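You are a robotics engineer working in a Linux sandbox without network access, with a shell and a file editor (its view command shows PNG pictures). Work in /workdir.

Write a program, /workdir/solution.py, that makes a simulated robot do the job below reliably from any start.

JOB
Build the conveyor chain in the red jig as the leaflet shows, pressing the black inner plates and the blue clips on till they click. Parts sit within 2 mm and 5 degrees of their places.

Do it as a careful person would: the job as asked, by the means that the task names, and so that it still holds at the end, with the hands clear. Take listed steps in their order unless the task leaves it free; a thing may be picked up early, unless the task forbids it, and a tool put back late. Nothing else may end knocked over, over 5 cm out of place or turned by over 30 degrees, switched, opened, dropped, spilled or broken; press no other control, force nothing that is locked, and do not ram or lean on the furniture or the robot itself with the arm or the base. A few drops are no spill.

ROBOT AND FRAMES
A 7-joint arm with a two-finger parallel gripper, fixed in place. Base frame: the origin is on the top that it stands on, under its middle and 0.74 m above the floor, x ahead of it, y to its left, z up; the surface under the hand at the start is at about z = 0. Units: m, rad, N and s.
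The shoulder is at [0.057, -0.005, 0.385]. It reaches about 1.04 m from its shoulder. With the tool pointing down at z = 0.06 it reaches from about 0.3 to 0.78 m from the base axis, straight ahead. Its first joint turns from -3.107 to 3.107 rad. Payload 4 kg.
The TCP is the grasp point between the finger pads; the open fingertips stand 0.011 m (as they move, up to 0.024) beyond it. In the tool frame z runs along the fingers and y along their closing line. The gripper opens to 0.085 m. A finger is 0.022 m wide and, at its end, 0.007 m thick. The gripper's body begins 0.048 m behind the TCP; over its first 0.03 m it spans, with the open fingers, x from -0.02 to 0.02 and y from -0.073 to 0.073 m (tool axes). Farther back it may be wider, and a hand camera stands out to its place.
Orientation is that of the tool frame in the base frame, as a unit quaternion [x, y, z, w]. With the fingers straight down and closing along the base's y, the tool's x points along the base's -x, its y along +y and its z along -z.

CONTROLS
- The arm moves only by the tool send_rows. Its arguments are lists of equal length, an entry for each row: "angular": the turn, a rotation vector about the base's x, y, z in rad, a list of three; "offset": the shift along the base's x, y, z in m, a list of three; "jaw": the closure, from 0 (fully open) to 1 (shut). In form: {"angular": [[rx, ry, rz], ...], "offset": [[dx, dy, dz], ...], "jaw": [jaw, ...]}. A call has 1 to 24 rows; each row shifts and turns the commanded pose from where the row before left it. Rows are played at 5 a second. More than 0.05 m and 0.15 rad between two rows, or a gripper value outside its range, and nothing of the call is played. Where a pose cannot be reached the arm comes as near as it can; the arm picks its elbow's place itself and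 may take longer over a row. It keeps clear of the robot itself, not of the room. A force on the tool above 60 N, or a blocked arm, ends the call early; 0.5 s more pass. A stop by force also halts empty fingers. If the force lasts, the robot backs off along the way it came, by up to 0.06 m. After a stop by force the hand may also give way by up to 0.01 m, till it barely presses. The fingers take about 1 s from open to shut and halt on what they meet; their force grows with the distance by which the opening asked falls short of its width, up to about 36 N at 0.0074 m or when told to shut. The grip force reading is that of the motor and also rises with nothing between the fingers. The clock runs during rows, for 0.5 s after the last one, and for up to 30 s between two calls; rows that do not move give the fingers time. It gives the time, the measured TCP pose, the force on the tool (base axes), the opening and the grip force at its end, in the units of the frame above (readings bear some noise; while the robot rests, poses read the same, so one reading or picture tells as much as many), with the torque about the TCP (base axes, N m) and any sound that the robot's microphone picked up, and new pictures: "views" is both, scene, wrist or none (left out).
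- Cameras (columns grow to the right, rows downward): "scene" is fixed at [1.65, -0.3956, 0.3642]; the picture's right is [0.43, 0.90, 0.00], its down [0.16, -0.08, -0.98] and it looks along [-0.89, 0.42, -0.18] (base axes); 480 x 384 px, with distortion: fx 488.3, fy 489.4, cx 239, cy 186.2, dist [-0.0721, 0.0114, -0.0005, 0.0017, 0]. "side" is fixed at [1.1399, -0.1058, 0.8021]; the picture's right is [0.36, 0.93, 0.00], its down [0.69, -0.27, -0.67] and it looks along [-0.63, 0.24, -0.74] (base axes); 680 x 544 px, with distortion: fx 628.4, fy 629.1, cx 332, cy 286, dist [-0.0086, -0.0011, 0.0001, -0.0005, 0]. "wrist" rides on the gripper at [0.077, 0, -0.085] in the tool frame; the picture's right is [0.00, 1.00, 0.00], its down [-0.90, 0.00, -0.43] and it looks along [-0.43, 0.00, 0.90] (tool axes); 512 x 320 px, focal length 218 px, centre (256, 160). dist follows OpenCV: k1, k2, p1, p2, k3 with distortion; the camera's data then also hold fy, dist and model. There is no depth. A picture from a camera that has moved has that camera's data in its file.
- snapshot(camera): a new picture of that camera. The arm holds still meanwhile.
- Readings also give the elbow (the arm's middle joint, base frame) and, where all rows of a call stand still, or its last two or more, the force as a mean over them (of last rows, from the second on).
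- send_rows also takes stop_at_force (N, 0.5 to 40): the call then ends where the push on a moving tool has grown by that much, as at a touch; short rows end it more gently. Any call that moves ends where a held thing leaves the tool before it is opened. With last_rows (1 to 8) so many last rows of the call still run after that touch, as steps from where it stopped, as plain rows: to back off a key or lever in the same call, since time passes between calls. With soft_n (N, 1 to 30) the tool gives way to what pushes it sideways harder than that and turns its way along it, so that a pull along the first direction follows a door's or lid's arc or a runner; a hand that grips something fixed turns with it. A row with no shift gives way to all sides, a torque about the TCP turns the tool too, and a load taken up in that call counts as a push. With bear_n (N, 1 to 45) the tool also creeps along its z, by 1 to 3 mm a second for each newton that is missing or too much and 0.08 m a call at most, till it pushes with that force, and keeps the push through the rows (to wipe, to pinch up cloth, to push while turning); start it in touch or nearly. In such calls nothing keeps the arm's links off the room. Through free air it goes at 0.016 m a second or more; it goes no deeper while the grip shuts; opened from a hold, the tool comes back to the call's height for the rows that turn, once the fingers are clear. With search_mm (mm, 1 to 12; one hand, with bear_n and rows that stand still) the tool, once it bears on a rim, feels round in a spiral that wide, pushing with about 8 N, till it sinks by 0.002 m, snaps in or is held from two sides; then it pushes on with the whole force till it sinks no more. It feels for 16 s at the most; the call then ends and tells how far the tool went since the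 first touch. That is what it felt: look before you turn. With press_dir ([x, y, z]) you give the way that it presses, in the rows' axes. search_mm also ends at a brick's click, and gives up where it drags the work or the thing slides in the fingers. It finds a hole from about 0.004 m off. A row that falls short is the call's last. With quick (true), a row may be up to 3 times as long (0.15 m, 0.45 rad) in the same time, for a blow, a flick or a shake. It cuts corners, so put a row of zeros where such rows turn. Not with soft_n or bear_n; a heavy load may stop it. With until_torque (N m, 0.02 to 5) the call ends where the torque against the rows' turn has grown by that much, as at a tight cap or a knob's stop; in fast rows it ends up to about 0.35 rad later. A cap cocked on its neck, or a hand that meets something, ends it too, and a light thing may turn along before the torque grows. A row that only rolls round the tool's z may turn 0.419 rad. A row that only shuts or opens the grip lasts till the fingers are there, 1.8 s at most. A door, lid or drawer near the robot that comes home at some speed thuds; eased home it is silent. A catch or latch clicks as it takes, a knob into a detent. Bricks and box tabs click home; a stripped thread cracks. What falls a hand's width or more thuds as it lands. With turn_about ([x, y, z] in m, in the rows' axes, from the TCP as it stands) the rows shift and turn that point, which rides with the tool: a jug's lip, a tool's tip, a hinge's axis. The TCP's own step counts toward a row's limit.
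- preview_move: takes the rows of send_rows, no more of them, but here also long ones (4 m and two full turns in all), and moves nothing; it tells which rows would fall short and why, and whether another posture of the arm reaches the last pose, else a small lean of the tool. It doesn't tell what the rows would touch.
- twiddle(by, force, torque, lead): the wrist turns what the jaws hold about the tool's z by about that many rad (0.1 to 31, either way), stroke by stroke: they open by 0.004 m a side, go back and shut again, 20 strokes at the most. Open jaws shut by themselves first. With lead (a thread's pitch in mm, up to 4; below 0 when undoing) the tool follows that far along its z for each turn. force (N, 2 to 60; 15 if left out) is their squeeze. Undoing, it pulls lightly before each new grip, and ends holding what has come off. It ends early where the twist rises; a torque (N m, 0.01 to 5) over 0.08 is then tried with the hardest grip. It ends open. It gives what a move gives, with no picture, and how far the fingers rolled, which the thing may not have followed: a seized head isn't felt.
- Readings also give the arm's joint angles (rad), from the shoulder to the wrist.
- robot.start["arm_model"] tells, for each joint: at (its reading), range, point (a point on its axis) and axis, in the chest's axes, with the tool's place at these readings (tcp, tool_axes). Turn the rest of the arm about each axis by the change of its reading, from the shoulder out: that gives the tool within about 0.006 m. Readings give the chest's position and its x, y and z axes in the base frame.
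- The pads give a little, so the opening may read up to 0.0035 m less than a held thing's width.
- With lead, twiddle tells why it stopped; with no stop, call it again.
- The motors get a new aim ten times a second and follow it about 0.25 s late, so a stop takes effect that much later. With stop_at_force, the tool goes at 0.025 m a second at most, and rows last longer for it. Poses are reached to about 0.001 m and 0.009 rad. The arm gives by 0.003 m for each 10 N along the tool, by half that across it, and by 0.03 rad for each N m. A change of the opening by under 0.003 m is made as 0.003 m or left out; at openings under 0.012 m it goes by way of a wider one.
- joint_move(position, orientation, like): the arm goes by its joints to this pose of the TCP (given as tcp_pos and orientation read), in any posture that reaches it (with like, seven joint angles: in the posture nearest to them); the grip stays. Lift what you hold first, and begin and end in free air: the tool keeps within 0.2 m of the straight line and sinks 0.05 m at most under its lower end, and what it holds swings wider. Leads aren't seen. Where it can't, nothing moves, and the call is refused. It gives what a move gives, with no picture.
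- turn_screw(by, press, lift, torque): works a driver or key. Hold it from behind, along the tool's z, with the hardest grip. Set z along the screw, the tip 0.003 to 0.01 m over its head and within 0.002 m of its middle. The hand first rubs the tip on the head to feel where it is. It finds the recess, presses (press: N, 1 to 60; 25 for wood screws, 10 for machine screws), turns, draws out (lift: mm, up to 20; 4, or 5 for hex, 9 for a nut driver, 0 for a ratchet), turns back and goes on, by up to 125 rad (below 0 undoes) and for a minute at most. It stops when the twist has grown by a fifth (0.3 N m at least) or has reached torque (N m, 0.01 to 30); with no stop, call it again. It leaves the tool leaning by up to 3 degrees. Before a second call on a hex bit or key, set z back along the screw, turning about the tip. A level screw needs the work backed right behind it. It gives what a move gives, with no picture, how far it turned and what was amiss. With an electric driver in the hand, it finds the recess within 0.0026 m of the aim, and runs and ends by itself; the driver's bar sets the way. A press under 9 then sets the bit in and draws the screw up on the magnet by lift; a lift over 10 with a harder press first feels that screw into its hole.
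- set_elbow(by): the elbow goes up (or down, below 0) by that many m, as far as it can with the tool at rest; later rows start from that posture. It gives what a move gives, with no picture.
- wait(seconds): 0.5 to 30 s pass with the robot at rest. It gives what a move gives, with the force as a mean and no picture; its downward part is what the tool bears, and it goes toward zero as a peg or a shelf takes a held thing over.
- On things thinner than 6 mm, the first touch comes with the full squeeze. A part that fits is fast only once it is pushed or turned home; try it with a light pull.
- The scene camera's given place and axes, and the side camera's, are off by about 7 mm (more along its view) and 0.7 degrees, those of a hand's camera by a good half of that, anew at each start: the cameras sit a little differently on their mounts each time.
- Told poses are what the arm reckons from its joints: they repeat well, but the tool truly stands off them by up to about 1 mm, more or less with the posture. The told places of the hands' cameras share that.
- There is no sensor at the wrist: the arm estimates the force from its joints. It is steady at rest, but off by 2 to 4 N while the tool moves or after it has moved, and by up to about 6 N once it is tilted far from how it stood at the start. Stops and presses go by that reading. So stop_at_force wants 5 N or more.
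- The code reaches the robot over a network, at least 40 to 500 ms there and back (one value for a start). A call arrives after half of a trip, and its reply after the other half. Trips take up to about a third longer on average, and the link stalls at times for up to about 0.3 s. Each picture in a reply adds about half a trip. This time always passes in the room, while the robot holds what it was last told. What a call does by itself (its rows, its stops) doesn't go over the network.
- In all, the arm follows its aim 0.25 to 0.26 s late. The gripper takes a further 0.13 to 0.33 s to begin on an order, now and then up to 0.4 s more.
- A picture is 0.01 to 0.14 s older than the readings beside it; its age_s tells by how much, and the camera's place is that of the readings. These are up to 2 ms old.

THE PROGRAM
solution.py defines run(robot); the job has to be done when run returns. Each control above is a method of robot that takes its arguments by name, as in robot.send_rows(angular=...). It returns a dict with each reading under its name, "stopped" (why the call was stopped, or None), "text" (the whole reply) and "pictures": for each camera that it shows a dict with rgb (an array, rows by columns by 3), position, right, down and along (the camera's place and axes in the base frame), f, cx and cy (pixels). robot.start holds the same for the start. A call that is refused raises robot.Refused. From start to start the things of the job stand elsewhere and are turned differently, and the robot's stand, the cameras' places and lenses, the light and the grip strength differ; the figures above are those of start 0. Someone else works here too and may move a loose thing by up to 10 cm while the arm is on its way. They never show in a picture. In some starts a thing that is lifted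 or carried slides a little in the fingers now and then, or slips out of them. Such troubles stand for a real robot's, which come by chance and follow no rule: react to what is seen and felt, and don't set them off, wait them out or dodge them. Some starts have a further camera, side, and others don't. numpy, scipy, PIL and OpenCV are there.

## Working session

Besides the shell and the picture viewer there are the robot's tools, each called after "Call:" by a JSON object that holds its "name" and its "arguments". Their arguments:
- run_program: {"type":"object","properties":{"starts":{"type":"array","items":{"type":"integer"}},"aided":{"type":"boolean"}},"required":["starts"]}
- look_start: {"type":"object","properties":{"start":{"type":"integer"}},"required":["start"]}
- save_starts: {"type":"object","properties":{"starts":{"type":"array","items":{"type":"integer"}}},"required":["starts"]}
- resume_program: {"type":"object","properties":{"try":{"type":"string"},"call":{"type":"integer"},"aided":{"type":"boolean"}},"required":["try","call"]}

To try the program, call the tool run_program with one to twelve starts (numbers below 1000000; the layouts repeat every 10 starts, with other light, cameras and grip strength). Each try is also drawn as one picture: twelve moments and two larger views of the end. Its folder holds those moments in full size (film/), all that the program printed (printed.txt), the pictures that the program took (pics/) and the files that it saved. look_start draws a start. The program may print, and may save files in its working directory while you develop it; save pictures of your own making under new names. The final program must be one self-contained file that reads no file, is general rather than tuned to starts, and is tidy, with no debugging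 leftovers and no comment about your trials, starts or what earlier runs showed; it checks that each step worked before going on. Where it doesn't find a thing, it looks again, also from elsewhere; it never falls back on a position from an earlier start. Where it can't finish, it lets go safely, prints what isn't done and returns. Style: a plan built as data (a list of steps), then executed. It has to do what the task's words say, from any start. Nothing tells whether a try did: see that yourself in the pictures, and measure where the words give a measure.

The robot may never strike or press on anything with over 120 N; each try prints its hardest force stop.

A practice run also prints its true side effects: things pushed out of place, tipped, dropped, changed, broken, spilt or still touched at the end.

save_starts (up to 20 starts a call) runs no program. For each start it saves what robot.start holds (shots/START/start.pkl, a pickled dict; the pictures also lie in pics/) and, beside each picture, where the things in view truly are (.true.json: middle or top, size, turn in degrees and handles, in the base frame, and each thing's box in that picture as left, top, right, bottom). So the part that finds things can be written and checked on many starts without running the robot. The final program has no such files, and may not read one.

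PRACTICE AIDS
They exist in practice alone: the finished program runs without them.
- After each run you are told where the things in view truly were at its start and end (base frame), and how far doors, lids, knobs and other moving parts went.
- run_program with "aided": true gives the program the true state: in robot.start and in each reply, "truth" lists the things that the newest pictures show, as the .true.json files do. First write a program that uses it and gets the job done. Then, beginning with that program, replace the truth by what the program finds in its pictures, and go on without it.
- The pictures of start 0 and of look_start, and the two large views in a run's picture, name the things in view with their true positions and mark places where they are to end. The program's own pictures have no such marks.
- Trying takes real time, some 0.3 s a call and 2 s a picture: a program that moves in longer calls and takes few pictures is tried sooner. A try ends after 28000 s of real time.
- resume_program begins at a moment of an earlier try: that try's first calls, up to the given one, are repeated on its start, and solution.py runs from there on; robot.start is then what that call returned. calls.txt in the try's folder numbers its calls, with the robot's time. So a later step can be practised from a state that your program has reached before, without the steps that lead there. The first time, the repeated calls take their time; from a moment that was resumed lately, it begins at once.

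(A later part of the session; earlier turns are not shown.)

```bash
cd /workdir && cat src/e_bench.py
```

```text
# ---------------------------------------------------------------------------- the bench

LITTER = Box((-2, 2), (-2, 2), (-1, 0.043))     # the table with whatever stands on it
BENCH_REACH = (0.58, 0.4)                       # how far along and across from the jig its parts may lie
CARRY_HEIGHT = 0.068                            # of the underside of a part that is on its way


def raised(pose, z):
    return shift(z=np.maximum(z - pose[..., 2, 3], 0.0)) @ pose


def lookout(toward):
    """A place high over the table, in the direction of a pose, where the arm can turn freely."""
    return flat(*SHOULDER[:2], bearing(toward)) @ shift(0.40, 0, 0.42)


class Bench:
    """What is known of the bench, and the moves through free air that build and use this knowledge."""

    def __init__(self, robot):
        self.arm = Arm(robot)
        self.mount = np.eye(4)      # the camera's true pose, from its told pose
        self.green = self.jig = self.board = self.card = None
        self.walls = [Box((-2, 2), (-2, 2), (0, 0.28))]     # until the leaflet is known: stay above it
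        self.screens = list(STAND)
        self.fixtures = []          # the boxes of the jig and of bare rails
        self.parts = []             # those that still lie about
        self.placed = []            # those in the jig
        self.held = None            # the part in the fingers, with its pose in the tool frame
        self.fallen = None          # the part that was last tracked down

    def jig_box(self, half_width=0.03):
        return Box((-0.155, 0.155), (-half_width, half_width), (0, CHAIN_TOP), self.jig)

    def board_box(self, top=BOARD_TOP):
        return Box((-BOARD_HALF, BOARD_HALF), (-BOARD_HALF, BOARD_HALF), (0, top), self.board)

    def beside_jig(self, along, across=0.0):
        return place_of(self.jig @ shift(along, across))

    def stock(self, kind):
        return [part for part in self.parts if part.kind is kind]

    def solids(self, but=None):
        """The boxes of all that stands on the table."""
        parts = [box for part in self.parts + self.placed if part is not but for box in part.boxes]
        return STAND + self.walls + [self.board_box()] + self.fixtures + parts

    def room(self, poses):
        """How far the hand and what it holds stay from everything, on a move through free air."""
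        balls = list(hand_balls(self.arm.gap)) + ([self.held.balls] if self.held else [])
        boxes = STAND + self.walls + [LITTER] + ([] if self.jig is None else [self.jig_box()])
        return clearance(poses, np.concatenate(balls), boxes)

    def route(self, goal):
        """The lowest free path to a pose, or None."""
        start = self.arm.aim
        margin = min(0.012, self.room(np.array([start, goal])).min() - 0.002)
        for z in (0.0, 0.11, 0.14, 0.18, 0.24, 0.32, 0.38):
            leave, arrive = raised(start, z), raised(goal, z)
            direct = line(leave, arrive)
            middle = direct[len(direct) // 2]
            for push in (0.0, 0.08, -0.08, 0.16):
                via = shift(push * np.cos(bearing(middle)), push * np.sin(bearing(middle))) @ middle
                path = lines([start, leave, via, arrive, goal])
                if self.room(path).min() > margin and np.isfinite(postures(path)[1]).all():
                    return path
        return None

    def go(self, poses, cost):
        """Goes to the cheapest of some poses that can be reached, and tells which it is."""
        for index in np.argsort(cost)[:min(12, np.isfinite(cost).sum())]:
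            path = self.route(poses[index])
            if path is not None:
                self.arm.travel(path)
                return index
        raise Failure("there is no free way for the hand")

    def go_to(self, pose):
        self.go(pose[None], np.zeros(1))

    def look(self):
        """A new picture from where the hand is."""
        view = View(self.arm.picture(), self.arm.pose, self.arm.gap, self.green)
        view.pose = view.told @ self.mount
        view.screen(self.screens)
        if self.green is None:
            self.green = view.green
        return view

    def look_at(self, point, distance, yaw=None, pitch=0.3, earlier=()):
        """Looks at a point, with the hand set about as asked, and not from where earlier views were taken."""
        yaw = bearing(shift(*point)) if yaw is None else yaw
        yaws, pitches = grid(yaw + np.linspace(-np.pi, np.pi, 17)[1:], pitch + np.linspace(-1.0, 0.8, 13))
        poses = shift(*point) @ hand(yaws, pitches) @ shift(*-LENS - distance * GAZE)
        joints, cost = postures(poses)
        cost += (yaws - yaw) ** 2 + 4 * (pitches - pitch) ** 2
        cost += 6 * ramp(joints[:, 5], 0.4, 0.0) + 6 * ramp(joints[:, 0], 1.3, 1.7)
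        for view in earlier:
            cost += 8 * ramp(np.linalg.norm(carry(poses, LENS[None])[:, 0] - view.eye, axis=1), 0.14, 0.04)
        self.go(poses, np.where(self.room(poses) > 0.015, cost, np.inf))
        return self.look()

    def look_round(self, place, earlier=()):
        """Some earlier views, and new ones of a place from four sides."""
        views = list(earlier)
        for yaw, pitch in ((-1.4, -0.25), (0, 0.85), (0, -0.25), (1.4, -0.25)):
            with suppress(Failure):
                views.append(self.look_at(place, 0.22, bearing(shift(*place)) + yaw, pitch, views))
        return views or [self.look()]

    def unwind(self):
        """If the wrist has turned inside out or the elbow has sunk, sets them right, high over the jig."""
        arm = self.arm
        if abs(arm.joints[4]) > 1.4 and arm.joints[5] < 0.1 or abs(arm.joints[2]) > 1.4:
            high = lookout(self.jig) @ hand(0, 0.3)
            for goal in (high, raised(arm.aim, 0.32)):
                with suppress(Failure):
                    if arm.aim[2, 3] < 0.3:
                        self.go_to(goal)
            if arm.aim[2, 3] > 0.15 and not arm.swing(high):
                stages = np.linspace(arm.joints, postures(high)[0], 9)[1:]
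                if self.room(tool_at(stages)).min() > 0.05:
                    for joints in stages:
                        arm.swing(tool_at(joints), joints)

    def sight_jig(self):
        """Rises, turns the camera outward and looks round until it has the jig."""
        arm = self.arm
        arm.move(raised(arm.aim, 0.40))
        high = lookout(arm.aim)
        arm.swing(high @ hand(0, 0.3))
        for yaw, pitch in ((0, 0.3), (0.8, 0.6), (-0.8, 0.6), (0, -0.2), (1.4, 0.5), (-1.4, 0.5)):
            arm.move(high @ hand(yaw, pitch), rest=2)
            jig = find_jig(self.look())
            if jig is not None:
                view = self.look_at(place_of(jig), 0.43)
                jig = find_jig(view)
            if jig is not None:
                self.jig = jig @ turn("z", np.pi * (np.cos(yaw_of(jig) - bearing(jig)) < 0))
                return view
        raise Failure("the jig is not to be seen")

    def calibrate_camera(self):
        """Looks closely at the empty jig from several sides, to learn its pose and the camera's."""
        self.walls = [Box((-1, 1), across, (0, 0.28), self.jig) for across in ((0.19, 1), (-1, -0.19))]
        sides = ((0, 1.57, 0.45), (0.06, 1.57, -0.1), (-0.06, 1.57, -0.1), (0, 0, 0.1),
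                 (-0.06, -1.57, -0.1), (0.06, -1.57, -0.1), (0, -1.57, 0.45))
        views = [self.look_at(self.beside_jig(along), 0.2, yaw_of(self.jig) + yaw, pitch) for along, yaw, pitch in sides]
        jig, mount, share = calibrate(views, self.jig)
        if share < 0.85:
            raise Failure("the jig could not be measured")
        self.jig, self.mount = jig, mount

    def survey(self):
        """Finds the jig, the leaflet, the board and the parts."""
        views = [self.sight_jig()] + [self.look_at(self.beside_jig(along), 0.43) for along in (0.27, -0.27)]
        self.calibrate_camera()
        for view in views:
            view.pose = view.told @ self.mount
        elsewhere = [(0, 0.15), (0, -0.15), (0.4, 0), (-0.4, 0)]
        while (card := find_card(views, self.jig)) is None or (board := find_board(views)) is None:
            if not elsewhere:
                raise Failure("the leaflet or the board with the plates is not to be seen")
            views.append(self.look_at(self.beside_jig(*elsewhere.pop()), 0.48))
        leaflet, above_foot = (Box((-0.22, 0.22), (low, 0.31), (-0.2, 0.005), card @ CARD_SLOPE) for low in (0, 0.035))
        self.board, self.card = board, card
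        self.walls = [leaflet, Box((-1, 1), (0.22, 1), (0, 0.6), card)]
        self.screens = STAND + [above_foot]
        self.fixtures = [Box(*extent, self.jig) for extent in JIG_SOLIDS]
        for view in views:
            view.screen(self.screens)
            self.take_stock(view, PIN_LINK)

    def on_bench(self, points):
        near_jig = (np.abs(carry(inv(self.jig), points)[:, :2]) < BENCH_REACH).all(1)
        return near_jig & (self.jig_box().distance(points) > 0.005)

    def on_board(self, points):
        return self.board_box(top=0.1).distance(points) == 0

    def on_table(self, points):
        return self.on_bench(points) & ~self.on_board(points)

    def take_stock(self, view, wanted):
        """Enters the parts that a picture shows, and strikes out those that have gone from their places."""
        loose = LOOSE_KINDS if wanted in LOOSE_KINDS else BOARD_KINDS
        found = [f for kind in loose for f in find_parts(view, kind, 0.0, "table", self.on_table)]
        found += [f for kind in BOARD_KINDS for f in find_parts(view, kind, RAIL_TOP, "ground", self.on_board)]
        seen = []
        for _, part in sorted(found, key=lambda f: -f[0]):
            if not any(other.box.hides(view.eye, view.eye + 2 * (part.centre - view.eye)) for other in seen):
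                seen.append(part)

        def still_there(part):
            score, sight = match([view], part.kind.surroundings("ground"), part.pose)
            replaced = any(apart(part.pose, new.pose) < 0.02 for new in seen)
            return not replaced and (score > 0.15 or sight < 0.9)

        self.parts = [part for part in self.parts if still_there(part)] + seen
        return seen

    def spot_fallen(self, views, kind, places, likely=(), left_out=()):
        """For each place, the score and the part that some pictures show best near it. Parts that
        are accounted for are left out of the pictures."""
        known = self.parts + [part for part in self.placed if part.kind is kind]
        for view in views:
            view.screen(self.screens + [box for part in known for box in part.boxes] + list(left_out))
        return [find_fallen(views, kind, place, self.solids(), likely) for place in places]

    def track_down(self, kind, place, likely=()):
        """Looks all round a place for a part that may lie anyhow, if in doubt twice. Gives it, or None."""
        views = self.look_round(place)
        self.parts = [part for part in self.parts      # what fell may have knocked others off their places
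                      if np.linalg.norm(part.centre - place) > 0.12 or not has_moved(views, part)]
        score, part = self.spot_fallen(views, kind, [place], likely)[0]
        self.note("fallen", kind=kind.name, place=place, pose=None if part is None else part.pose, score=score, views=views, solids=self.solids(), likely=likely)
        if score > 0.22 and (score < 0.52 or np.linalg.norm(part.centre - place) > 0.08):
            place = part.centre
            score, part = self.spot_fallen(self.look_round(place, views), kind, [place], likely)[0]
            self.note("fallen", kind=kind.name, place=place, pose=None if part is None else part.pose, score=score, views=views, solids=self.solids(), likely=likely)
        self.fallen = part if score > 0.42 else None
        return self.fallen

    def search(self, kind, last_place=None):
        """Looks over the bench, from one place after another, until it knows of a part of a kind:
        first for one that stands as it should, then for one that has fallen over or rolled away."""
        tiles = [self.beside_jig(along, across) for along in (0, 0.2, -0.2, 0.4, -0.4) for across in (-0.14, 0.14)]
        places = [last_place] * (last_place is not None) + [place_of(self.board)] * (kind in BOARD_KINDS) + tiles
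        views = []
        while places and not self.stock(kind):
            with suppress(Failure):
                views.append(self.look_at(places.pop(0), 0.3))
                board = find_board(views[-1:])
                self.board = self.board if board is None else board
                self.take_stock(views[-1], kind)
        if views and not self.stock(kind):
            hints = self.spot_fallen(views, kind, tiles, left_out=[self.jig_box(half_width=0.02)])
            for score, part in sorted(hints, key=lambda hint: -hint[0])[:4]:
                if score > 0.15 and all(np.linalg.norm(part.centre - place) > 0.08 for place in places):
                    places.append(part.centre)
            places += [place_of(edge @ shift(along)) for edge in (self.card, self.jig) for along in (-0.1, 0.1)]
        while places and not self.stock(kind):
            self.parts += filter(None, [self.track_down(kind, places.pop(0))])
        if not self.stock(kind):
            raise Failure(f"no {kind.name} is to be seen")
```

```bash
cd /workdir && cat src/f_builder.py
```

```text
# ---------------------------------------------------------------------------- the work

Grasp = namedtuple("Grasp", "cost part grip opening hold direct")     # hold: the tool's pose in the part's frame
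PITCHES = np.arange(-1.6, 1.65, 0.1)
TOUCH = 8.0


def holds_of(grip):
    """The poses of the tool in a part's frame that make a grip, by yaw and by pitch."""
    yaws = np.arange(0, 2 * np.pi, np.pi / 12) if grip.closing is ANY_WAY else grip.closing + np.array([0, np.pi])
    pad = 0.008
    centre = grip.frame @ shift(z=grip.tips + pad * np.cos(PITCHES) + 0.011 * np.abs(np.sin(PITCHES)))
    return centre @ hand(yaws[:, None], PITCHES) @ shift(z=pad - fingertip(grip.width))


def hover(tool):
    """The pose from which the tool comes down along its own axis."""
    return tool @ shift(z=0.058 / np.minimum(tool[..., 2, 2], -0.5))


def stood_up(in_hand):
    """For a part's pose in the tool frame: its pose with the hand pitched so that the part is as
    upright as may be, and the tilt that is left."""
    up = in_hand[..., :3, 2]
    pitch = np.clip(np.arctan2(up[..., 0], -up[..., 2]), -0.7, 0.9) * (np.abs(up[..., 1]) < 0.7)
    stance = hand(0.0, pitch) @ in_hand
    return stance, np.arccos(np.clip(stance[..., 2, 2], -1, 1))


def is_seated(part, seated):
    miss = part.centre - seated.centre
    askew = part.kind is not ROLLER and abs(wrap(yaw_of(part.pose) - yaw_of(seated.pose), np.pi)) > 0.06
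    return part.level and not askew and np.hypot(*miss[:2]) < 0.0025 and abs(miss[2]) < 0.003


class Builder(Bench):
    """The actions that make up the steps of the plan."""

    def __init__(self, robot):
        super().__init__(robot)
        self.grip = None
        self.astray = None      # the place near which the part in work was lost
        self.misses = []        # poses of the tool that failed to get it

    def note(self, tag, **values):
        pass

    # ------------------------------------------------------------------------ taking a part

    def seats(self, kind, along):
        """The poses, all alike, that a part may have in its place in the jig."""
        yaws = np.arange(0, 2 * np.pi, np.pi / 12 if kind is ROLLER else np.pi)
        return self.jig @ flat(along, 0, yaws, kind.seat)

    def work_cost(self, tools, gap):
        """What it costs to work at these poses of the tool, over the jig."""
        body = hand_balls(gap)[1]
        room = clearance(tools, body, STAND + self.walls)
        free = (room > 0.012) & (clearance(tools, body, self.solids()) > 0.003)
        return postures(tools)[1] + np.where(free, 3 * ramp(room, 0.08, 0.012), np.inf)

    def grip_cost(self, part, grip, opening, tools):
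        """Poses of the tool that make a grip on a part, raised clear of what is below; and their costs."""
        fingers, body = hand_balls(opening)
        fingers = np.r_[fingers, hand_balls(grip.width)[0][::4]]
        frame = part.pose @ grip.frame
        solids = [box for box in self.solids(but=part) if box.distance(part.centre) < 0.35]
        solids += [post for post in part.boxes[1:] if post.distance(place_of(frame)) > 0.03]
        near = [box for box in solids if box.distance(part.centre) < 0.15]
        for _ in range(2):
            tools = shift(z=np.maximum(-clearance(tools, fingers, near + [TABLE]), 0)) @ tools
        above = hover(tools)
        track = np.stack([tools, (2 * tools + above) / 3, (tools + 2 * above) / 3, above, shift(z=0.012) @ tools])
        beside = [box for box in near if box.top > part.balls[:, 2].min()] + STAND
        room = np.minimum(clearance(track, fingers, beside), clearance(track, body, solids + [TABLE]) - 0.006).min(0)
        x, z = grid(np.linspace(-grip.span, grip.span, 7), np.linspace(0, grip.top, 9))
        face = carry(inv(tools) @ frame, np.c_[x, 0 * x, z])
        bite = np.where(np.abs(face[..., 0]) < 0.0095, fingertip(grip.width) - face[..., 2], -1.0).max(-1)
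        cost = grip.cost + postures(tools)[1] + postures(above)[1] / 2 + 3 * np.arccos(-0.999 * tools[:, 2, 2]) ** 2
        cost += 5 * ramp(room, 0.012, 0.002) + 20 * ramp(room, 0.002, 0.0) + 8 * ramp(bite, 0.004, 0.0015)
        cost += 30 * (bite < 0.003) * (np.abs(tools[:, :3, 0] @ frame[:3, 2]) < 0.15)   # blunt tips ride over it
        cost += 0.1 * np.abs(heading(tools) - heading(self.arm.aim))
        for miss in self.misses:
            cost += 15 * (np.abs(tools[:, :3, 1] @ miss[:3, 1]) * (tools[:, :3, 2] @ miss[:3, 2]) > 0.96)
        return tools, np.where((room > -0.0005) & (bite > 0.0015), cost, np.inf)

    def plan_grasp(self, part, along):
        """The best way to take a part: if possible so that it can go straight into the jig, and
        else so that it can be stood upright."""
        grasps = [Grasp(np.inf, part, None, OPEN, None, False)]
        for grip, (slack, risk) in product(part.kind.grips, ((0.018, 0.0), (0.008, 5.0))):
            holds, opening = holds_of(grip), min(grip.width + slack, OPEN)
            yaws, pitches = np.nonzero((part.pose @ holds)[..., 2, 2] < -0.55)
            if not len(yaws):
                continue
            tools, cost = self.grip_cost(part, grip, opening, part.pose @ holds[yaws, pitches])
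            seating = self.work_cost(self.seats(part.kind, along)[:, None] @ holds[0], grip.width).min(0)
            seating = (seating + 4 * ramp(PITCHES, -0.35, -0.65))[pitches]
            direct = np.isfinite(seating) & (np.abs(PITCHES[pitches] - 0.05) < 0.7)
            direct &= part.level and grip.frame is UPRIGHT
            detour = 8.0 if part.kind in LOOSE_KINDS else 25.0
            cost += np.where(direct, seating, detour + 10 * ramp(stood_up(inv(tools) @ part.pose)[1], 0.2, 0.8))
            best = cost.argmin()
            grasps.append(Grasp(cost[best] + risk, part, grip, opening, inv(part.pose) @ tools[best], direct[best]))
        return min(grasps, key=lambda grasp: grasp.cost)

    def look_again(self, part):
        """The part as it shows from above its place; None if it is not there."""
        view, kind = self.look(), part.kind
        self.parts.remove(part)
        near = [new for new in self.take_stock(view, kind) if apart(new.pose, part.pose) < 0.02]
        new, score = appraise(view, kind, part.pose, (0.002, 0.002, 0.001, 0, 0, 0.06))
        if not near and score > 0.4:
            near.append(new)
            self.parts.append(new)
        for new in near:
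            twist = yaw_of(new.pose) - yaw_of(part.pose)
            left = 0.0 if kind is ROLLER else wrap(twist, np.pi)
            if new.kind is kind and apart(new.pose, part.pose) < 0.006 and abs(left) < 0.2:
                new.pose = new.pose @ turn("z", left - twist)
                return new
        return None

    def on_rail(self, part):
        return abs(part.pose[2, 3] - RAIL_TOP) < 0.002 and self.on_board(part.centre)

    def plan_drag(self, part):
        """Poses of the shut fingers on a part; for each the best shift into the open, and its cost."""
        beside = [box for box in self.solids() if box.top > part.balls[:, 2].min()]
        lengths = np.arange(0.0, 0.097, 0.004)
        ways = shift(*np.multiply.outer(circle(1.0, count=36)[:, :2].T, lengths))
        points = carry(ways @ part.pose, part.kind.skin[0][1][:, :3])
        met = (distance(points, beside) == 0).sum(-1)
        middles, on_board = points.mean(-2), self.on_board(points).mean(-1)
        around = np.where(on_board > 0.8, distance(middles, beside), distance(middles, beside + [self.board_box(0.1)]))
        cost = 15 * ramp(around, 0.045, 0.02) + 5 * (0 < on_board) * (on_board < 0.8) + 40 * lengths
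        cost += 3 * np.cumsum(met > met[:, :1], axis=1) + 20 * self.jig_box().distance(middles)
        cost, ways = cost[:, 6::3].reshape(-1, 1), ways[:, 6::3].reshape(-1, 1, 4, 4)
        yaws, pitches = grid(np.arange(0, 2 * np.pi, np.pi / 6), np.linspace(-0.6, 0.6, 5))
        tools = shift(*part.centre) @ hand(yaws, pitches) @ shift(z=-fingertip(0.0))
        cost = cost + self.work_cost(tools, 0.0) + self.work_cost(ways @ tools, 0.0) + 20 * pitches ** 2
        cost += 10 * ramp(clearance(shift(z=0.004) @ tools, hand_balls(0.0)[0], beside), 0.006, -0.002)
        return tools, place_of(ways[cost.argmin(0), 0]), cost.min(0)

    def drag(self, part):
        """Bears lightly on a part that the fingers can't get round, and draws it into the open."""
        arm = self.arm
        self.parts.remove(part)
        tools, ways, cost = self.plan_drag(part)
        best = self.go(shift(z=CARRY_HEIGHT) @ tools, cost)
        self.astray, self.misses = part.centre + ways[best], []
        arm.set_fingers(0.0)
        if arm.feel(shift(z=-0.004) @ tools[best], TOUCH):
            for _ in range(2):
                arm.bear(np.concatenate([[arm.aim] * 4, line(arm.aim, shift(*ways[best] / 2) @ arm.aim, 0.0025)]), TOUCH)
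        self.withdraw()

    def approach(self, kind, along):
        """Brings the open fingers over a part (the fallen one, if there is one); gives the grasp."""
        seat, last_place = self.jig @ shift(along), None
        for _ in range(6):
            self.unwind()
            self.search(kind, last_place)
            choice = [self.fallen] if self.fallen in self.stock(kind) else self.stock(kind)
            grasp = min((self.plan_grasp(part, along) for part in choice),
                        key=lambda grasp: grasp.cost + 8 * apart(grasp.part.pose, seat))
            part, last_place = grasp.part, grasp.part.centre
            leans = kind in BOARD_KINDS and not part.level and part.centre[2] < RAIL_TOP
            if (leans or len(self.misses) > 1 or np.isinf(grasp.cost)) and not self.on_rail(part):
                self.drag(part)
                raise Failure(f"the {kind.name} had to be drawn into the open first")
            if np.isinf(grasp.cost):
                self.parts.remove(part)
                self.astray = part.centre
                raise Failure(f"the {kind.name} lies where the fingers cannot take it")
            self.arm.opening = grasp.opening
            self.go_to(hover(part.pose @ grasp.hold))
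            if part is self.fallen or not part.level:
                return grasp
            part = self.look_again(part)
            others = [box for other in self.parts if other is not part for box in other.boxes] + STAND
            if part and clearance(part.pose @ grasp.hold, hand_balls(self.arm.gap)[0], others) > -0.001:
                return grasp._replace(part=part)
        raise Failure(f"the {kind.name} is not where it was seen")

    def pick(self, kind, along):
        """Takes a part and lifts it. Tells whether it is held so that it can go into the jig."""
        arm = self.arm
        _, part, self.grip, _, hold, direct = self.approach(kind, along)
        tool = part.pose @ hold
        self.parts.remove(part)
        self.astray = part.centre
        self.misses.append(tool)
        arm.move(tool @ shift(z=-0.045), rest=2)
        lies_flat = kind in BOARD_KINDS and part.centre[2] < BOARD_TOP + 0.003      # go on to the ground
        if arm.feel(shift(z=-0.006 * lies_flat) @ tool, TOUCH) and arm.pose[2, 3] > tool[2, 3] + 0.003:
            raise Failure(f"the fingers met something over the {kind.name}")
        in_hand = inv(arm.pose) @ part.pose
        arm.set_fingers(self.grip.width - 0.009)
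        if abs(arm.gap + 0.0002 - self.grip.width) > 0.0013:
            raise Failure(f"the fingers did not close on the {kind.name}")
        if self.on_rail(part):
            self.fixtures.append(part.rail)
        in_hand[1, 3] = inv(hold)[1, 3]
        self.held, self.astray, self.misses = Part(kind, in_hand), None, []
        self.lift(max(CARRY_HEIGHT + 0.002 - part.balls[:, 2].min(), 0.025))
        return direct

    def lift(self, height):
        """Rises a little, then on straight up or, near an obstacle, back along the tool's axis."""
        arm = self.arm
        clear = shift(z=0.012) @ arm.aim
        ends = np.array([shift(z=height) @ arm.aim, clear @ shift(z=(height - 0.012) / clear[2, 2])])
        room = clearance(ends, np.concatenate(hand_balls(arm.gap)), STAND + self.walls)
        end = ends[0 if room[0] > min(room[1], 0.012) else 1]
        arm.follow(np.concatenate([line(arm.aim, clear, 0.004), line(clear, end, 0.015)]))

    def withdraw(self):
        """Rises until the fingers are above all that stands on the table."""
        self.lift(max(CARRY_HEIGHT + 0.025 - self.arm.aim[2, 3], 0.04))

    def slipped(self):
        return abs(self.arm.gap - self.grip.width) > 0.0025

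    def check_grip(self):
        if self.slipped():
            raise Failure(f"the {self.held.kind.name} has slipped out of the fingers")

    # ------------------------------------------------------------------------ setting a part down

    def let_go(self):
        self.arm.set_fingers(self.arm.gap + 0.009)
        self.held = None
        self.withdraw()

    def put_aside(self):
        """Stands the held part on a free spot beside the jig, where it is easy to take again. If the
        hand can't turn it wholly upright, the part is left to tip the rest of the way."""
        arm, held = self.arm, self.held
        stance, tilt = stood_up(held.pose)
        middle, lowest = Part(held.kind, stance).centre, carry(stance, held.kind.edges[:, :3])[:, 2].min()
        along, across, yaw = grid(np.arange(-0.2, 0.21, 0.04), (-0.14, -0.11, -0.085, 0.085, 0.11, 0.14),
                                  np.arange(0, 2 * np.pi, np.pi / 4))
        places = self.jig @ flat(along, across, yaw) @ turn("z", -yaw_of(stance)) @ shift(*-middle[:2], -lowest) @ stance
        tools = places @ inv(held.pose)
        space = np.array([(x, 0, 0.01, 0.015 + 0.02 * tilt) for x in (-0.04, 0, 0.04)])
        room = np.minimum(clearance(tools, np.concatenate(hand_balls(arm.gap + 0.009)), self.solids()),
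                          clearance(places, space, self.solids()))
        regrasp = postures(self.jig @ flat(along, across, yaw) @ hand(LENGTHWISE * np.array([[1], [-1]]), 0.0))[1].min(0)
        cost = postures(tools)[1] + regrasp + 4 * ramp(room, 0.04, 0.01) + 3 * apart(tools, arm.aim)
        index = self.go(shift(z=CARRY_HEIGHT) @ tools, np.where(room > 0.008, cost, np.inf))
        self.check_grip()
        arm.feel(shift(z=-0.008) @ tools[index], TOUCH)
        self.check_grip()
        part = settled(held.kind, places[index])
        self.astray = part.centre
        self.let_go()
        return part

    def sight_held(self, view):
        """Measures the part in the fingers, where it may also have slid or swung."""
        held, spread = self.held, (0.0015, 0.0015, 0.0006, 0.015, 0.015, 0.02)
        view.screen([], margin=0.002)
        view.colours["white"] = view.colours["grey"]        # as it looks in the hand's shadow
        drop, along, swing = grid(np.arange(0, 0.013, 0.003), (0, -0.005, 0.005), (0, -0.12, 0.12))
        poses = shift(z=-drop) @ view.tool @ shift(along) @ turn("y", swing) @ held.pose
        parts, scores = zip(*[appraise(view, held.kind, pose, spread) for pose in poses])
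        chance = np.where(drop, 0.8, 1) * np.where(along, 0.75, 1) * np.where(swing, 0.85, 1)
        chance[1:] *= np.exp(-(apart(np.array([part.pose for part in parts]), poses)[1:] / 0.004) ** 2)
        best = np.argmax(scores * chance)
        self.note("inhand", view=view, prior=view.tool @ held.pose, pose=parts[best].pose, kind=held.kind.name, best=best, score=scores[best], first=scores[0])
        if scores[best] < 0.3:
            raise Failure(f"the {held.kind.name} cannot be made out in the fingers")
        held.pose = inv(view.tool) @ parts[best].pose
        return parts[best]

    def take_aim(self, along):
        """Holds the part beside its place and measures it and the jig in one picture. Gives its seat."""
        held = self.held
        seats = self.seats(held.kind, along)
        x, y = grid((-0.04, 0.0, 0.04), (-0.065, 0.065))
        aside = carry(turn("z", yaw_of(self.jig)), np.c_[x, y, np.full(len(x), CARRY_HEIGHT - held.kind.seat)])
        tools = seats @ inv(held.pose)
        poses = shift(*aside.T) @ tools[:, None]
        eyes, centres = carry(poses, LENS[None])[..., 0, :], place_of(poses @ held.pose)
        behind = eyes + (centres - eyes) * eyes[..., 2:] / (eyes - centres)[..., 2:]
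        clutter = distance(behind, self.solids())
        far_side = y * place_of(inv(self.jig) @ self.arm.aim)[1] < 0
        cost = self.work_cost(tools, self.arm.gap) + 0.3 * np.abs(heading(tools) - heading(self.arm.aim))
        cost = (cost[:, None] + self.work_cost(poses, self.arm.gap) + 2 * ramp(clutter, 0.04, 0.0)
                + 20 * tools[:, :3, 0] @ aside.T + 3 * far_side)
        index = self.go(poses.reshape(-1, 4, 4), cost.ravel()) // len(aside)
        view = self.look()
        self.check_grip()
        part = self.sight_held(view)
        view.screen(self.screens + [part.box, self.jig_box(half_width=0.0125)])
        jig, _ = fit_edges([view], JIG_EDGES, self.jig, (0.0005, 0.0005, 0.0005, 0, 0, 0.002), (1.5, 1, 1))
        return jig @ inv(self.jig) @ seats[index]

    def insert(self, seat):
        """Lets the held part down onto its seat by touch."""
        arm, kind = self.arm, self.held.kind
        tool = seat @ inv(self.held.pose)

        def height():
            self.check_grip()
            return arm.pose[2, 3] - tool[2, 3]

        over = shift(z=CARRY_HEIGHT - kind.seat) @ tool
        arm.follow(np.concatenate([line(arm.aim, over, 0.02), line(over, shift(z=0.058 - kind.seat) @ tool)]), rest=2)
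        for force in (TOUCH, 1.5 * TOUCH):
            if height() > 0.0015:
                arm.feel(shift(z=-0.004) @ tool, force)
                self.note("touch" if force == TOUCH else "touch2", miss=offset(inv(seat) @ arm.pose @ self.held.pose))
        if height() > kind.play:
            arm.bear(np.array([arm.aim] * 2), TOUCH, search_mm=3)
            self.note("search", miss=offset(inv(seat) @ arm.pose @ self.held.pose), text=arm.reply["text"].split("\n")[-1][:200])
        if height() > kind.play + 0.0005:
            raise Failure(f"the {kind.name} does not go down onto its seat")

    def in_place(self, view, seated):
        """Whether a picture shows a part on its seat."""
        part, score = appraise(view, seated.kind, seated.pose, (0.001, 0.001, 0.001, 0, 0, 0.02))
        self.note("placed", view=view, d=offset(inv(seated.pose) @ part.pose), score=score, ok=score > 0.38 and is_seated(part, seated), pins=seated.kind is not PIN_LINK or pins_upright(view, seated.pose))
        return (score > 0.38 and is_seated(part, seated)
                and (seated.kind is not PIN_LINK or pins_upright(view, seated.pose)))

    # ------------------------------------------------------------------------ the steps

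    def fetch(self, seated, along):
        """Gets a part into the fingers so that it fits the jig. One that went astray is looked for
        first; tells False if that is found on its seat after all."""
        kind = seated.kind
        for _ in range(5):
            if self.astray is not None:
                fallen, self.astray = self.track_down(kind, self.astray, rocked(seated.pose)), None
                if fallen and is_seated(fallen, seated):
                    return False
                self.parts += filter(None, [fallen])
            self.arm.snaps = 0
            if self.held is not None or self.pick(kind, along):
                return True
            part = self.put_aside()
            if part.level:
                self.parts, self.astray = self.parts + [part], None
        raise Failure(f"the {kind.name} cannot be held so that it fits the jig")

    def fit(self, kind, along):
        """Puts a part in its place in the jig."""
        seated = Part(kind, self.seats(kind, along)[0])
        if self.fetch(seated, along):
            self.insert(self.take_aim(along))
            self.astray = seated.centre
            self.let_go()
            if not self.in_place(self.look(), seated):
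                raise Failure(f"the {kind.name} is not seen in its place")
            self.astray = None
        self.placed.append(seated)

    def press(self, kind, along):
        """Presses on the middle of a plate with the shut fingers, ever harder, until it snaps home."""
        arm = self.arm
        self.unwind()
        yaws = np.arange(0, 2 * np.pi, np.pi / 4)
        tools = self.jig @ shift(along, 0, kind.seat + kind.high + fingertip(0.0)) @ hand(yaws, 0.0)
        cost = self.work_cost(tools, 0.0) + np.linalg.norm(tools[:, :3, 0] - arm.aim[:3, 0], axis=1)
        tool = tools[self.go(shift(z=CARRY_HEIGHT - kind.seat) @ tools, cost)]
        arm.set_fingers(0.0)
        arm.feel(shift(z=-0.005) @ tool, TOUCH)
        self.note("press touch", miss=offset(inv(tool) @ arm.pose))
        for _ in range(14):
            snapped = arm.snaps > 0
            arm.send(np.array([shift(z=-0.0035 if arm.push < 42 else -0.0015) @ arm.aim] * 2))
            if arm.reply.get("heard"): self.note("press", force=arm.reply["ft_force"], miss=offset(inv(tool) @ arm.pose)[:3], heard=arm.reply.get("heard"))
            if snapped or arm.reply["stopped"] or arm.push > 50 or arm.pose[2, 3] < tool[2, 3] - 0.005:
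                break
        self.withdraw()
        if not arm.snaps:
            raise Failure(f"the {kind.name} did not snap")

    def recover(self, keep_hold):
        """Gets the hand back into free air after a failure, and notes where a part was lost."""
        arm = self.arm
        if self.held is not None and self.slipped():
            self.astray, self.held = place_of(arm.pose @ self.held.pose) * (1, 1, 0), None
        if self.held is None and arm.gap > max(arm.opening, 0.0) + 0.002:
            arm.set_fingers(arm.gap + 0.009)
        if arm.aim[2, 3] < CARRY_HEIGHT + 0.015:
            with suppress(Failure):
                self.withdraw()
        if self.jig is not None:
            self.unwind()
        if self.held is not None and not keep_hold:
            self.put_aside()
        if self.held is None:
            arm.opening = OPEN


# ---------------------------------------------------------------------------- the plan

Step = namedtuple("Step", "text action arguments")


def steps(kind, places, *actions):
    return [Step(f"{action.__name__} the {kind.name} at {place:+d} mm", action, (kind, place / 1000))
            for place in places for action in actions]


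PLAN = [
    Step("survey the bench", Builder.survey, ()),
    *steps(PIN_LINK, (-50, 50), Builder.fit),
    *steps(BUSH_LINK, (-100, 0, 100), Builder.fit),
    *steps(ROLLER, (-125, -75, -25, 25, 75, 125), Builder.fit),
    *steps(INNER_PLATE, (-100, 0, 100), Builder.fit, Builder.press),
    *steps(OUTER_PLATE, (-50, 50), Builder.fit),
    *steps(CLIP, (-50, 50), Builder.fit, Builder.press),
]
ATTEMPTS = 8


def carry_out(builder, step):
    """Does a step, if need be in several attempts. Tells whether it is done."""
    for attempt in range(1, ATTEMPTS + 1):
        try:
            step.action(builder, *step.arguments)
            return True
        except Failure as failure:
            print(f"{step.text}, attempt {attempt}: {failure}")
            with suppress(Failure):
                builder.recover(keep_hold=attempt % 2 == 1)
    return False


def run(robot):
    builder = Builder(robot)
    for number, step in enumerate(PLAN):
        if not carry_out(builder, step):
            print("Not done: " + "; ".join(step.text for step in PLAN[number:]))
            with suppress(Failure):
                builder.recover(keep_hold=False)
            break
    with suppress(Failure):
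        builder.go_to(raised(builder.arm.aim, 0.2))
```

```bash
cd /workdir && cat tmp/jg.sh; cat tail_dev.py; cat tail_juggle.py; tmp/jg.sh runs/028_start71 | tail -50
```

```text
#!/bin/sh
for d in "$@"; do echo "== $d"; grep -v -E "survey|^ *[0-9]+ +[0-9]+ drop$|!! approach" $d/trace.txt | sed -E 's/ q=.*//; s/place=\[[^]]*\] //; s/kind=[a-z ]*(score)/\1/; s/grasp at \[[^]]*\]/grasp/; s/## .*attempt/##/; s/; the commanded.*//; s/^ *([0-9]+) +[0-9]+ +/\1 /; s/\.[0-9]+([],])/\1/g; s/fallen score=/F/; s/ at=/ /; s/tilt=([0-9]+)\.[0-9]+/t\1/; s/the fingers //; s/had to be drawn.*/dragged/; s/ grip / g/; s/ pitch / p/; s/ direct / d/; s/grasp cost /G/' | cut -c1-70 | tr '\n' '|' | sed 's/|\([0-9]* get\)/\n\1/g'; echo; done


# ---- dev tail
__import__('sys').path.insert(0,'/workdir')
import devlog
run=devlog.instrument(globals())


# ---- dev tail: drops parts again and again, and gets them back
__import__('sys').path.insert(0,'/workdir')
import devlog,time
_rng=np.random.default_rng(int(time.time()*1000)%2**31)
def _get(b,kind,along):
    b.fetch(Part(kind,b.seats(kind,along)[0]),along)
    if b.origin is None: b.origin=place_of(b.arm.aim@b.held.pose)*(1,1,0)
    b.go_to(raised(b.arm.aim,0.09));b.check_grip()
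def _drop(b,kind,along):
    a=b.arm;r=_rng.random();c=place_of(a.aim@b.held.pose)
    for _ in range(20):
        if kind in BOARD_KINDS:
            way=b.beside_jig(_rng.uniform(-.1,.1))-b.origin;way/=np.linalg.norm(way);p=b.origin+way*(0 if r<.35 else _rng.uniform(0,.17))+np.r_[_rng.normal(size=2)*.004,0]
        elif r<.35: p=c+np.r_[_rng.normal(size=2)*.02,0]
        else: p=b.beside_jig(_rng.uniform(-.19,.19),_rng.uniform(-.07,.07))
        goal=shift(p[0]-c[0],p[1]-c[1],CARRY_HEIGHT+.002-(a.aim@b.held.pose)[2,3])@a.aim
        goal=shift(*place_of(goal))@turn('z',_rng.normal()*.25)@shift(*-place_of(goal))@goal
        if b.room(goal[None])[0]>.012 and np.isfinite(postures(goal)[1]) and b.route(goal) is not None: break
    else: goal=a.aim
    b.go_to(goal);b.check_grip();th=_rng.uniform(0,7);way=shift(*np.multiply((np.cos(th),np.sin(th)),_rng.choice([0,.01,.02])))
    poses=np.array([np.linalg.matrix_power(way,k)@goal for k in (0,1,2,3)]);rows=a.rows(poses);rows['jaw']=[float(ramp(a.gap+.012,OPEN,0))]*4
    a.reply=a.robot.send_rows(**rows);a.aim=poses[-1];a.set_fingers(a.gap+.006);a.set_fingers(0);b.recover(True)
def run(robot):
    b=Builder(robot)
    if not carry_out(b,PLAN[0]): return
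    kinds=list(KINDS);_rng.shuffle(kinds)
    b.hidden=[]
    for kind in kinds:
        b.origin=None
        for n in range(CYCLES):
            if not carry_out(b,Step('get %s %d'%(kind.name,n),_get,(kind,.05))): b.recover(False);b.astray=None;b.misses=[];print('LOST');break
            try:
                if n<CYCLES-1: carry_out(b,Step('drop',lambda b,*a:b.held and _drop(b,*a),(kind,.05)))
                else: part=b.put_aside();b.parts.append(part);b.astray=None
            except Failure: b.recover(False)
KINDS=BOARD_KINDS;CYCLES=3
run=devlog.instrument(globals())
== runs/028_start71
27 get clip 0|29 G2.3 g0 p0.5 d1
42 get clip 1|50 F0.86 [176, 2, 10] t0 true=1.2mm,4|51 G4.1 g0 p0.0 d1
60 get clip 2|68 F0.78 [202, 8, 7] t0 true=0.3mm,180|74 DRAG |74 ## 1: the clip dragged|82 F0.40 [179, 95, 7] t0 true=0.7mm,180|91 F0.37 [179, 94, 7] t15 true=1.0mm,180|91 ## 2: there is no free way for the hand|92 ## 3: there is no free way for the hand|93 ## 4: there is no free way for the hand|94 ## 5: there is no free way for the hand|95 ## 6: there is no free way for the hand|96 ## 7: there is no free way for the hand|97 ## 8: there is no free way for the hand|98 ## LOST
98 get inner plate 0|98 ## 1: there is no free way for the hand|99 ## 2: there is no free way for the hand|100 ## 3: there is no free way for the hand|101 ## 4: there is no free way for the hand|102 ## 5: there is no free way for the hand|103 ## 6: there is no free way for the hand|104 ## 7: there is no free way for the hand|105 ## 8: there is no free way for the hand|106 ## LOST
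106 get outer plate 0|106 ## 1: there is no free way for the hand|107 ## 2: there is no free way for the hand|108 ## 3: there is no free way for the hand|109 ## 4: there is no free way for the hand|110 ## 5: there is no free way for the hand|111 ## 6: there is no free way for the hand|112 ## 7: there is no free way for the hand|113 ## 8: there is no free way for the hand|114 ## LOST|
```

```bash
cd /workdir && tmp/jg.sh runs/028_start78 | tail -40; cat tmp/q.py; cat tmp/calls.py; cat dev.py
```

```text
== runs/028_start78
51 get inner plate 0|55 G1.1 g0 p-0.1 d1
65 get inner plate 1|81 F0.77 [-150, 66, -0] t0|83 G4.2 g0 p-0.3 d1
94 get inner plate 2|116 F0.73 [-242, 107, 18] t0|122 G0.2 g0 p-0.1 d1|132 put aside
132 get outer plate 0|139 G0.5 g0 p0.1 d1
148 get outer plate 1|182 F0.64 [-348, 78, 8] t0 true=0.6mm,180|185 G12.8 g1 p0.0 d1|189 ## 1: stopped in row 7: the held thing left the tool|218 F0.37 [-346, 81, 8] t0 true=0.8mm,180|254 F0.34 [-346, 81, 8] t0 true=0.9mm,180|258 G11.1 g1 p-0.5 d1
267 get outer plate 2|292 F0.44 [-293, 85, 13] t12 true=1.3mm,16|316 F0.41 [-293, 85, 13] t12 true=1.0mm,16|325 G4.2 g0 p-0.1 d1|328 ## 1: did not close on the outer plate|354 F0.35 [-295, 75, 15] t15 true=3.9mm,4|383 F0.56 [-295, 75, 10] t0 true=0.9mm,4|390 ## 2: the arm fell short of its aim|391 ## 3: the arm fell short of its aim|392 ## 4: the arm fell short of its aim|393 ## 5: the arm fell short of its aim|394 ## 6: the arm fell short of its aim|395 ## 7: the arm fell short of its aim|396 ## 8: the arm fell short of its aim|396 ## LOST
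396 get clip 0|402 G0.6 g0 p0.0 d1
416 get clip 1|439 F0.85 [-296, 122, 16] t15 true=1.2mm,15|447 G28.6 g0 p-0.9 d0|451 ## 1: stopped in row 8: the held thing left the tool|472 F0.76 [-359, 69, 16] t14 true=1.6mm,166|508 F0.74 [-359, 69, 16] t14 true=1.6mm,166|514 G32.2 g0 p0.5 d0|522 put aside|524 G5.6 g0 p0.4 d1
552 get clip 2|584 F0.77 [-293, 130, 14] t9 true=9.2mm,180|593 DRAG |593 ## 1: the clip dragged|624 F0.57 [-301, 190, 10] t5 true=3.0mm,180|631 DRAG |631 ## 2: the clip dragged|657 F0.54 [-301, 190, 9] t5 true=2.0mm,180|668 DRAG |668 ## 3: the clip dragged|694 F0.45 [-317, 229, 8] t25 true=11.2mm,180|725 F0.42 [-317, 229, 8] t14 true=10.5mm,180|750 G0.2 g0 p0.0 d1|753 ## 4: did not close on the clip|782 F0.80 [-317, 228, 10] t4 true=10.4mm,180|788 DRAG |788 ## 5: the clip dragged|820 F0.80 [-302, 213, 10] t5 true=10.9mm,180|830 DRAG |830 ## 6: the clip dragged|857 F0.79 [-281, 205, 10] t4 true=9.3mm,180|864 DRAG |864 ## 7: the clip dragged|892 F0.71 [-271, 191, 10] t0 true=7.5mm,180|897 G0.3 g0 p0.0 d1|899 ## 8: met something over the clip|900 ## LOST|
import sys;sys.path.insert(0,'/workdir')
from dev import *
L=[e for e in read(sys.argv[1]) if 'reply' in e]
for i in range(int(sys.argv[2]),min(int(sys.argv[3])+1,len(L))):
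    e=L[i];r=e['reply'];kw=e['kw']
    if 'tcp_pos' not in r: continue
    T=shift(*r['tcp_pos']);T[:3,:3]=Rotation.from_quat(r['orientation']).as_matrix()
    print(i,e['name'][:5],len(kw.get('jaw',[])),np.round(r['tcp_pos'],3),'tilt %.1f'%np.arccos(-T[2,2]),'q',np.round(r['joint angles'],1),'id',postures(T)[0].round(1),(r['stopped'] or '')[:60], [l[:150] for l in r['text'].split('\n') if 'short' in l or 'reach' in l])
import sys;sys.path.insert(0,'/workdir')
from dev import *
L=[e for e in read(sys.argv[1]) if 'reply' in e]
for i in range(int(sys.argv[2]),min(int(sys.argv[3])+1,len(L))):
    e=L[i];r=e['reply'];kw=e['kw']
    if 'tcp_pos' not in r: print(i,e['name']);continue
    print(i,e['name'],'rows',len(kw.get('jaw',[])),'d',np.round(np.sum(kw.get('offset',[[0,0,0]]),0),4),{k:v for k,v in kw.items() if k not in('jaw','offset','angular','views')},'t',r['t'],r['tcp_pos'],'F',r['ft_force'],'gap',r['finger_gap'],r['gripper_force'],'q',np.round(r['joint angles'],1) if len(sys.argv)>4 else '',r['stopped'] or '',r.get('heard') or '',r['text'].split('\n')[-1][:230] if 'search_mm' in kw else '')
import sys,time,glob;sys.path.insert(0,'/workdir')
from core import *
from devlog import read
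from mont import mont
np.set_printoptions(precision=3,suppress=True,linewidth=200)
def views_of(d):
    log=read(d);V=[];g=None;last=None
    for e in log:
        if 'reply' not in e: continue
        r=e['reply']
        if 'tcp_pos' in r: last=r
        if 'wrist' in r and e['name']!='start':
            T=shift(*last['tcp_pos']);T[:3,:3]=Rotation.from_quat(last['orientation']).as_matrix()
            v=View(r['wrist'],T,last['finger_gap'],g);v.screen(STAND);v.rgb=r['wrist']['rgb'];v.truth=r.get('truth');v.aim=e['aim'];V.append(v)
            if g is None: g=v.green
    return V
def dots(v,im,pose,P,col,s=1,r=0):
    for p in v.pixels(carry(inv(v.pose)@pose,P[:,:3])): cv2.circle(im,tuple(np.int32(np.clip((p+.5)*s-.5,-99,9999).round()).tolist()),r,col,-1)
def bgr(v,s=1): return cv2.resize(v.rgb[...,::-1].copy(),None,fx=s,fy=s,interpolation=cv2.INTER_CUBIC)
NAME={'pin link':PIN_LINK,'bush link':BUSH_LINK,'nylon roller':ROLLER,'inner plate':INNER_PLATE,'outer plate':OUTER_PLATE,'push-on clip':CLIP}
class Run:
    "a logged run: .calls (with replies), .notes, .b (Builder as after the survey), .view(call)"
    def __init__(s,d):
        log=read(d);s.calls=[];s.notes=[];s.d=d
        for e in log:
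            if 'reply' in e: s.calls.append(e)
            else: e['call']=len(s.calls)-1;s.notes.append(e)
        class R: start=s.calls[0]['reply']
        b=s.b=Builder(R);sv=[n for n in s.notes if n['tag']=='survey']
        s.pics=[i for i,e in enumerate(s.calls) if 'wrist' in e['reply'] and i]
        b.green=None;b.green=s.view(s.pics[0]).green
        if sv:
            n=sv[0];b.jig,b.mount,b.board=n['jig'],n['mount'],n['board'];b.walls=[]
            for h,i in n['walls']: w=Box((0,1),(0,1),(0,1));w.half,w.into=h,i;b.walls.append(w)
            b.screens=STAND+b.walls[:1];b.parts=[Part(KIND[k],p) for k,p in n['parts']]
    def state(s,i):
        while 'tcp_pos' not in s.calls[i]['reply']: i-=1
        s.b.arm.reply=s.calls[i]['reply'];s.b.arm.aim=s.b.arm.pose;return s.b.arm.pose
    def view(s,i):
        while 'wrist' not in s.calls[i]['reply']: i+=1
        r=s.calls[i]['reply'];b=s.b;T=s.state(i)
        v=View(r['wrist'],T,b.arm.gap,b.green);v.pose=v.told@b.mount;v.screen(b.screens);v.rgb=r['wrist']['rgb'];v.truth=r.get('truth');v.call=i
        return v
KIND={k.name:k for k in LOOSE_KINDS+BOARD_KINDS}
def true_pose(t):
    k=NAME[t['name']];return flat(*t['centre'][:2],np.radians(t['yaw']),t['centre'][2]-k.high/2)
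def label(im,t): cv2.putText(im,str(t),(3,14),0,.5,(0,255,255));return im
def fk(q):
    q=np.asarray(q,float).T
    return shift(*SHOULDER)@turn('z',q[0])@turn('y',q[1])@shift(z=UPPER_ARM)@turn('z',-q[2])@turn('y',q[3])@shift(z=FOREARM)@turn('z',-q[4])@turn('y',q[5])@turn('z',-q[6])@shift(z=WRIST_TO_TCP)@turn('z',np.pi)
def boxes_of(L):
    out=[]
    for h,i in L:
        w=Box((0,1),(0,1),(0,1));w.half,w.into=h,i;out.append(w)
    return out
def load_fall(path='tmp/fall.pkl'):
    import pickle
    D=pickle.load(open(path,'rb'))
    for e in D:
        for v in e['views']: v.colours={k:np.float32(c) for k,c in v.colours.items()}
    return D
```

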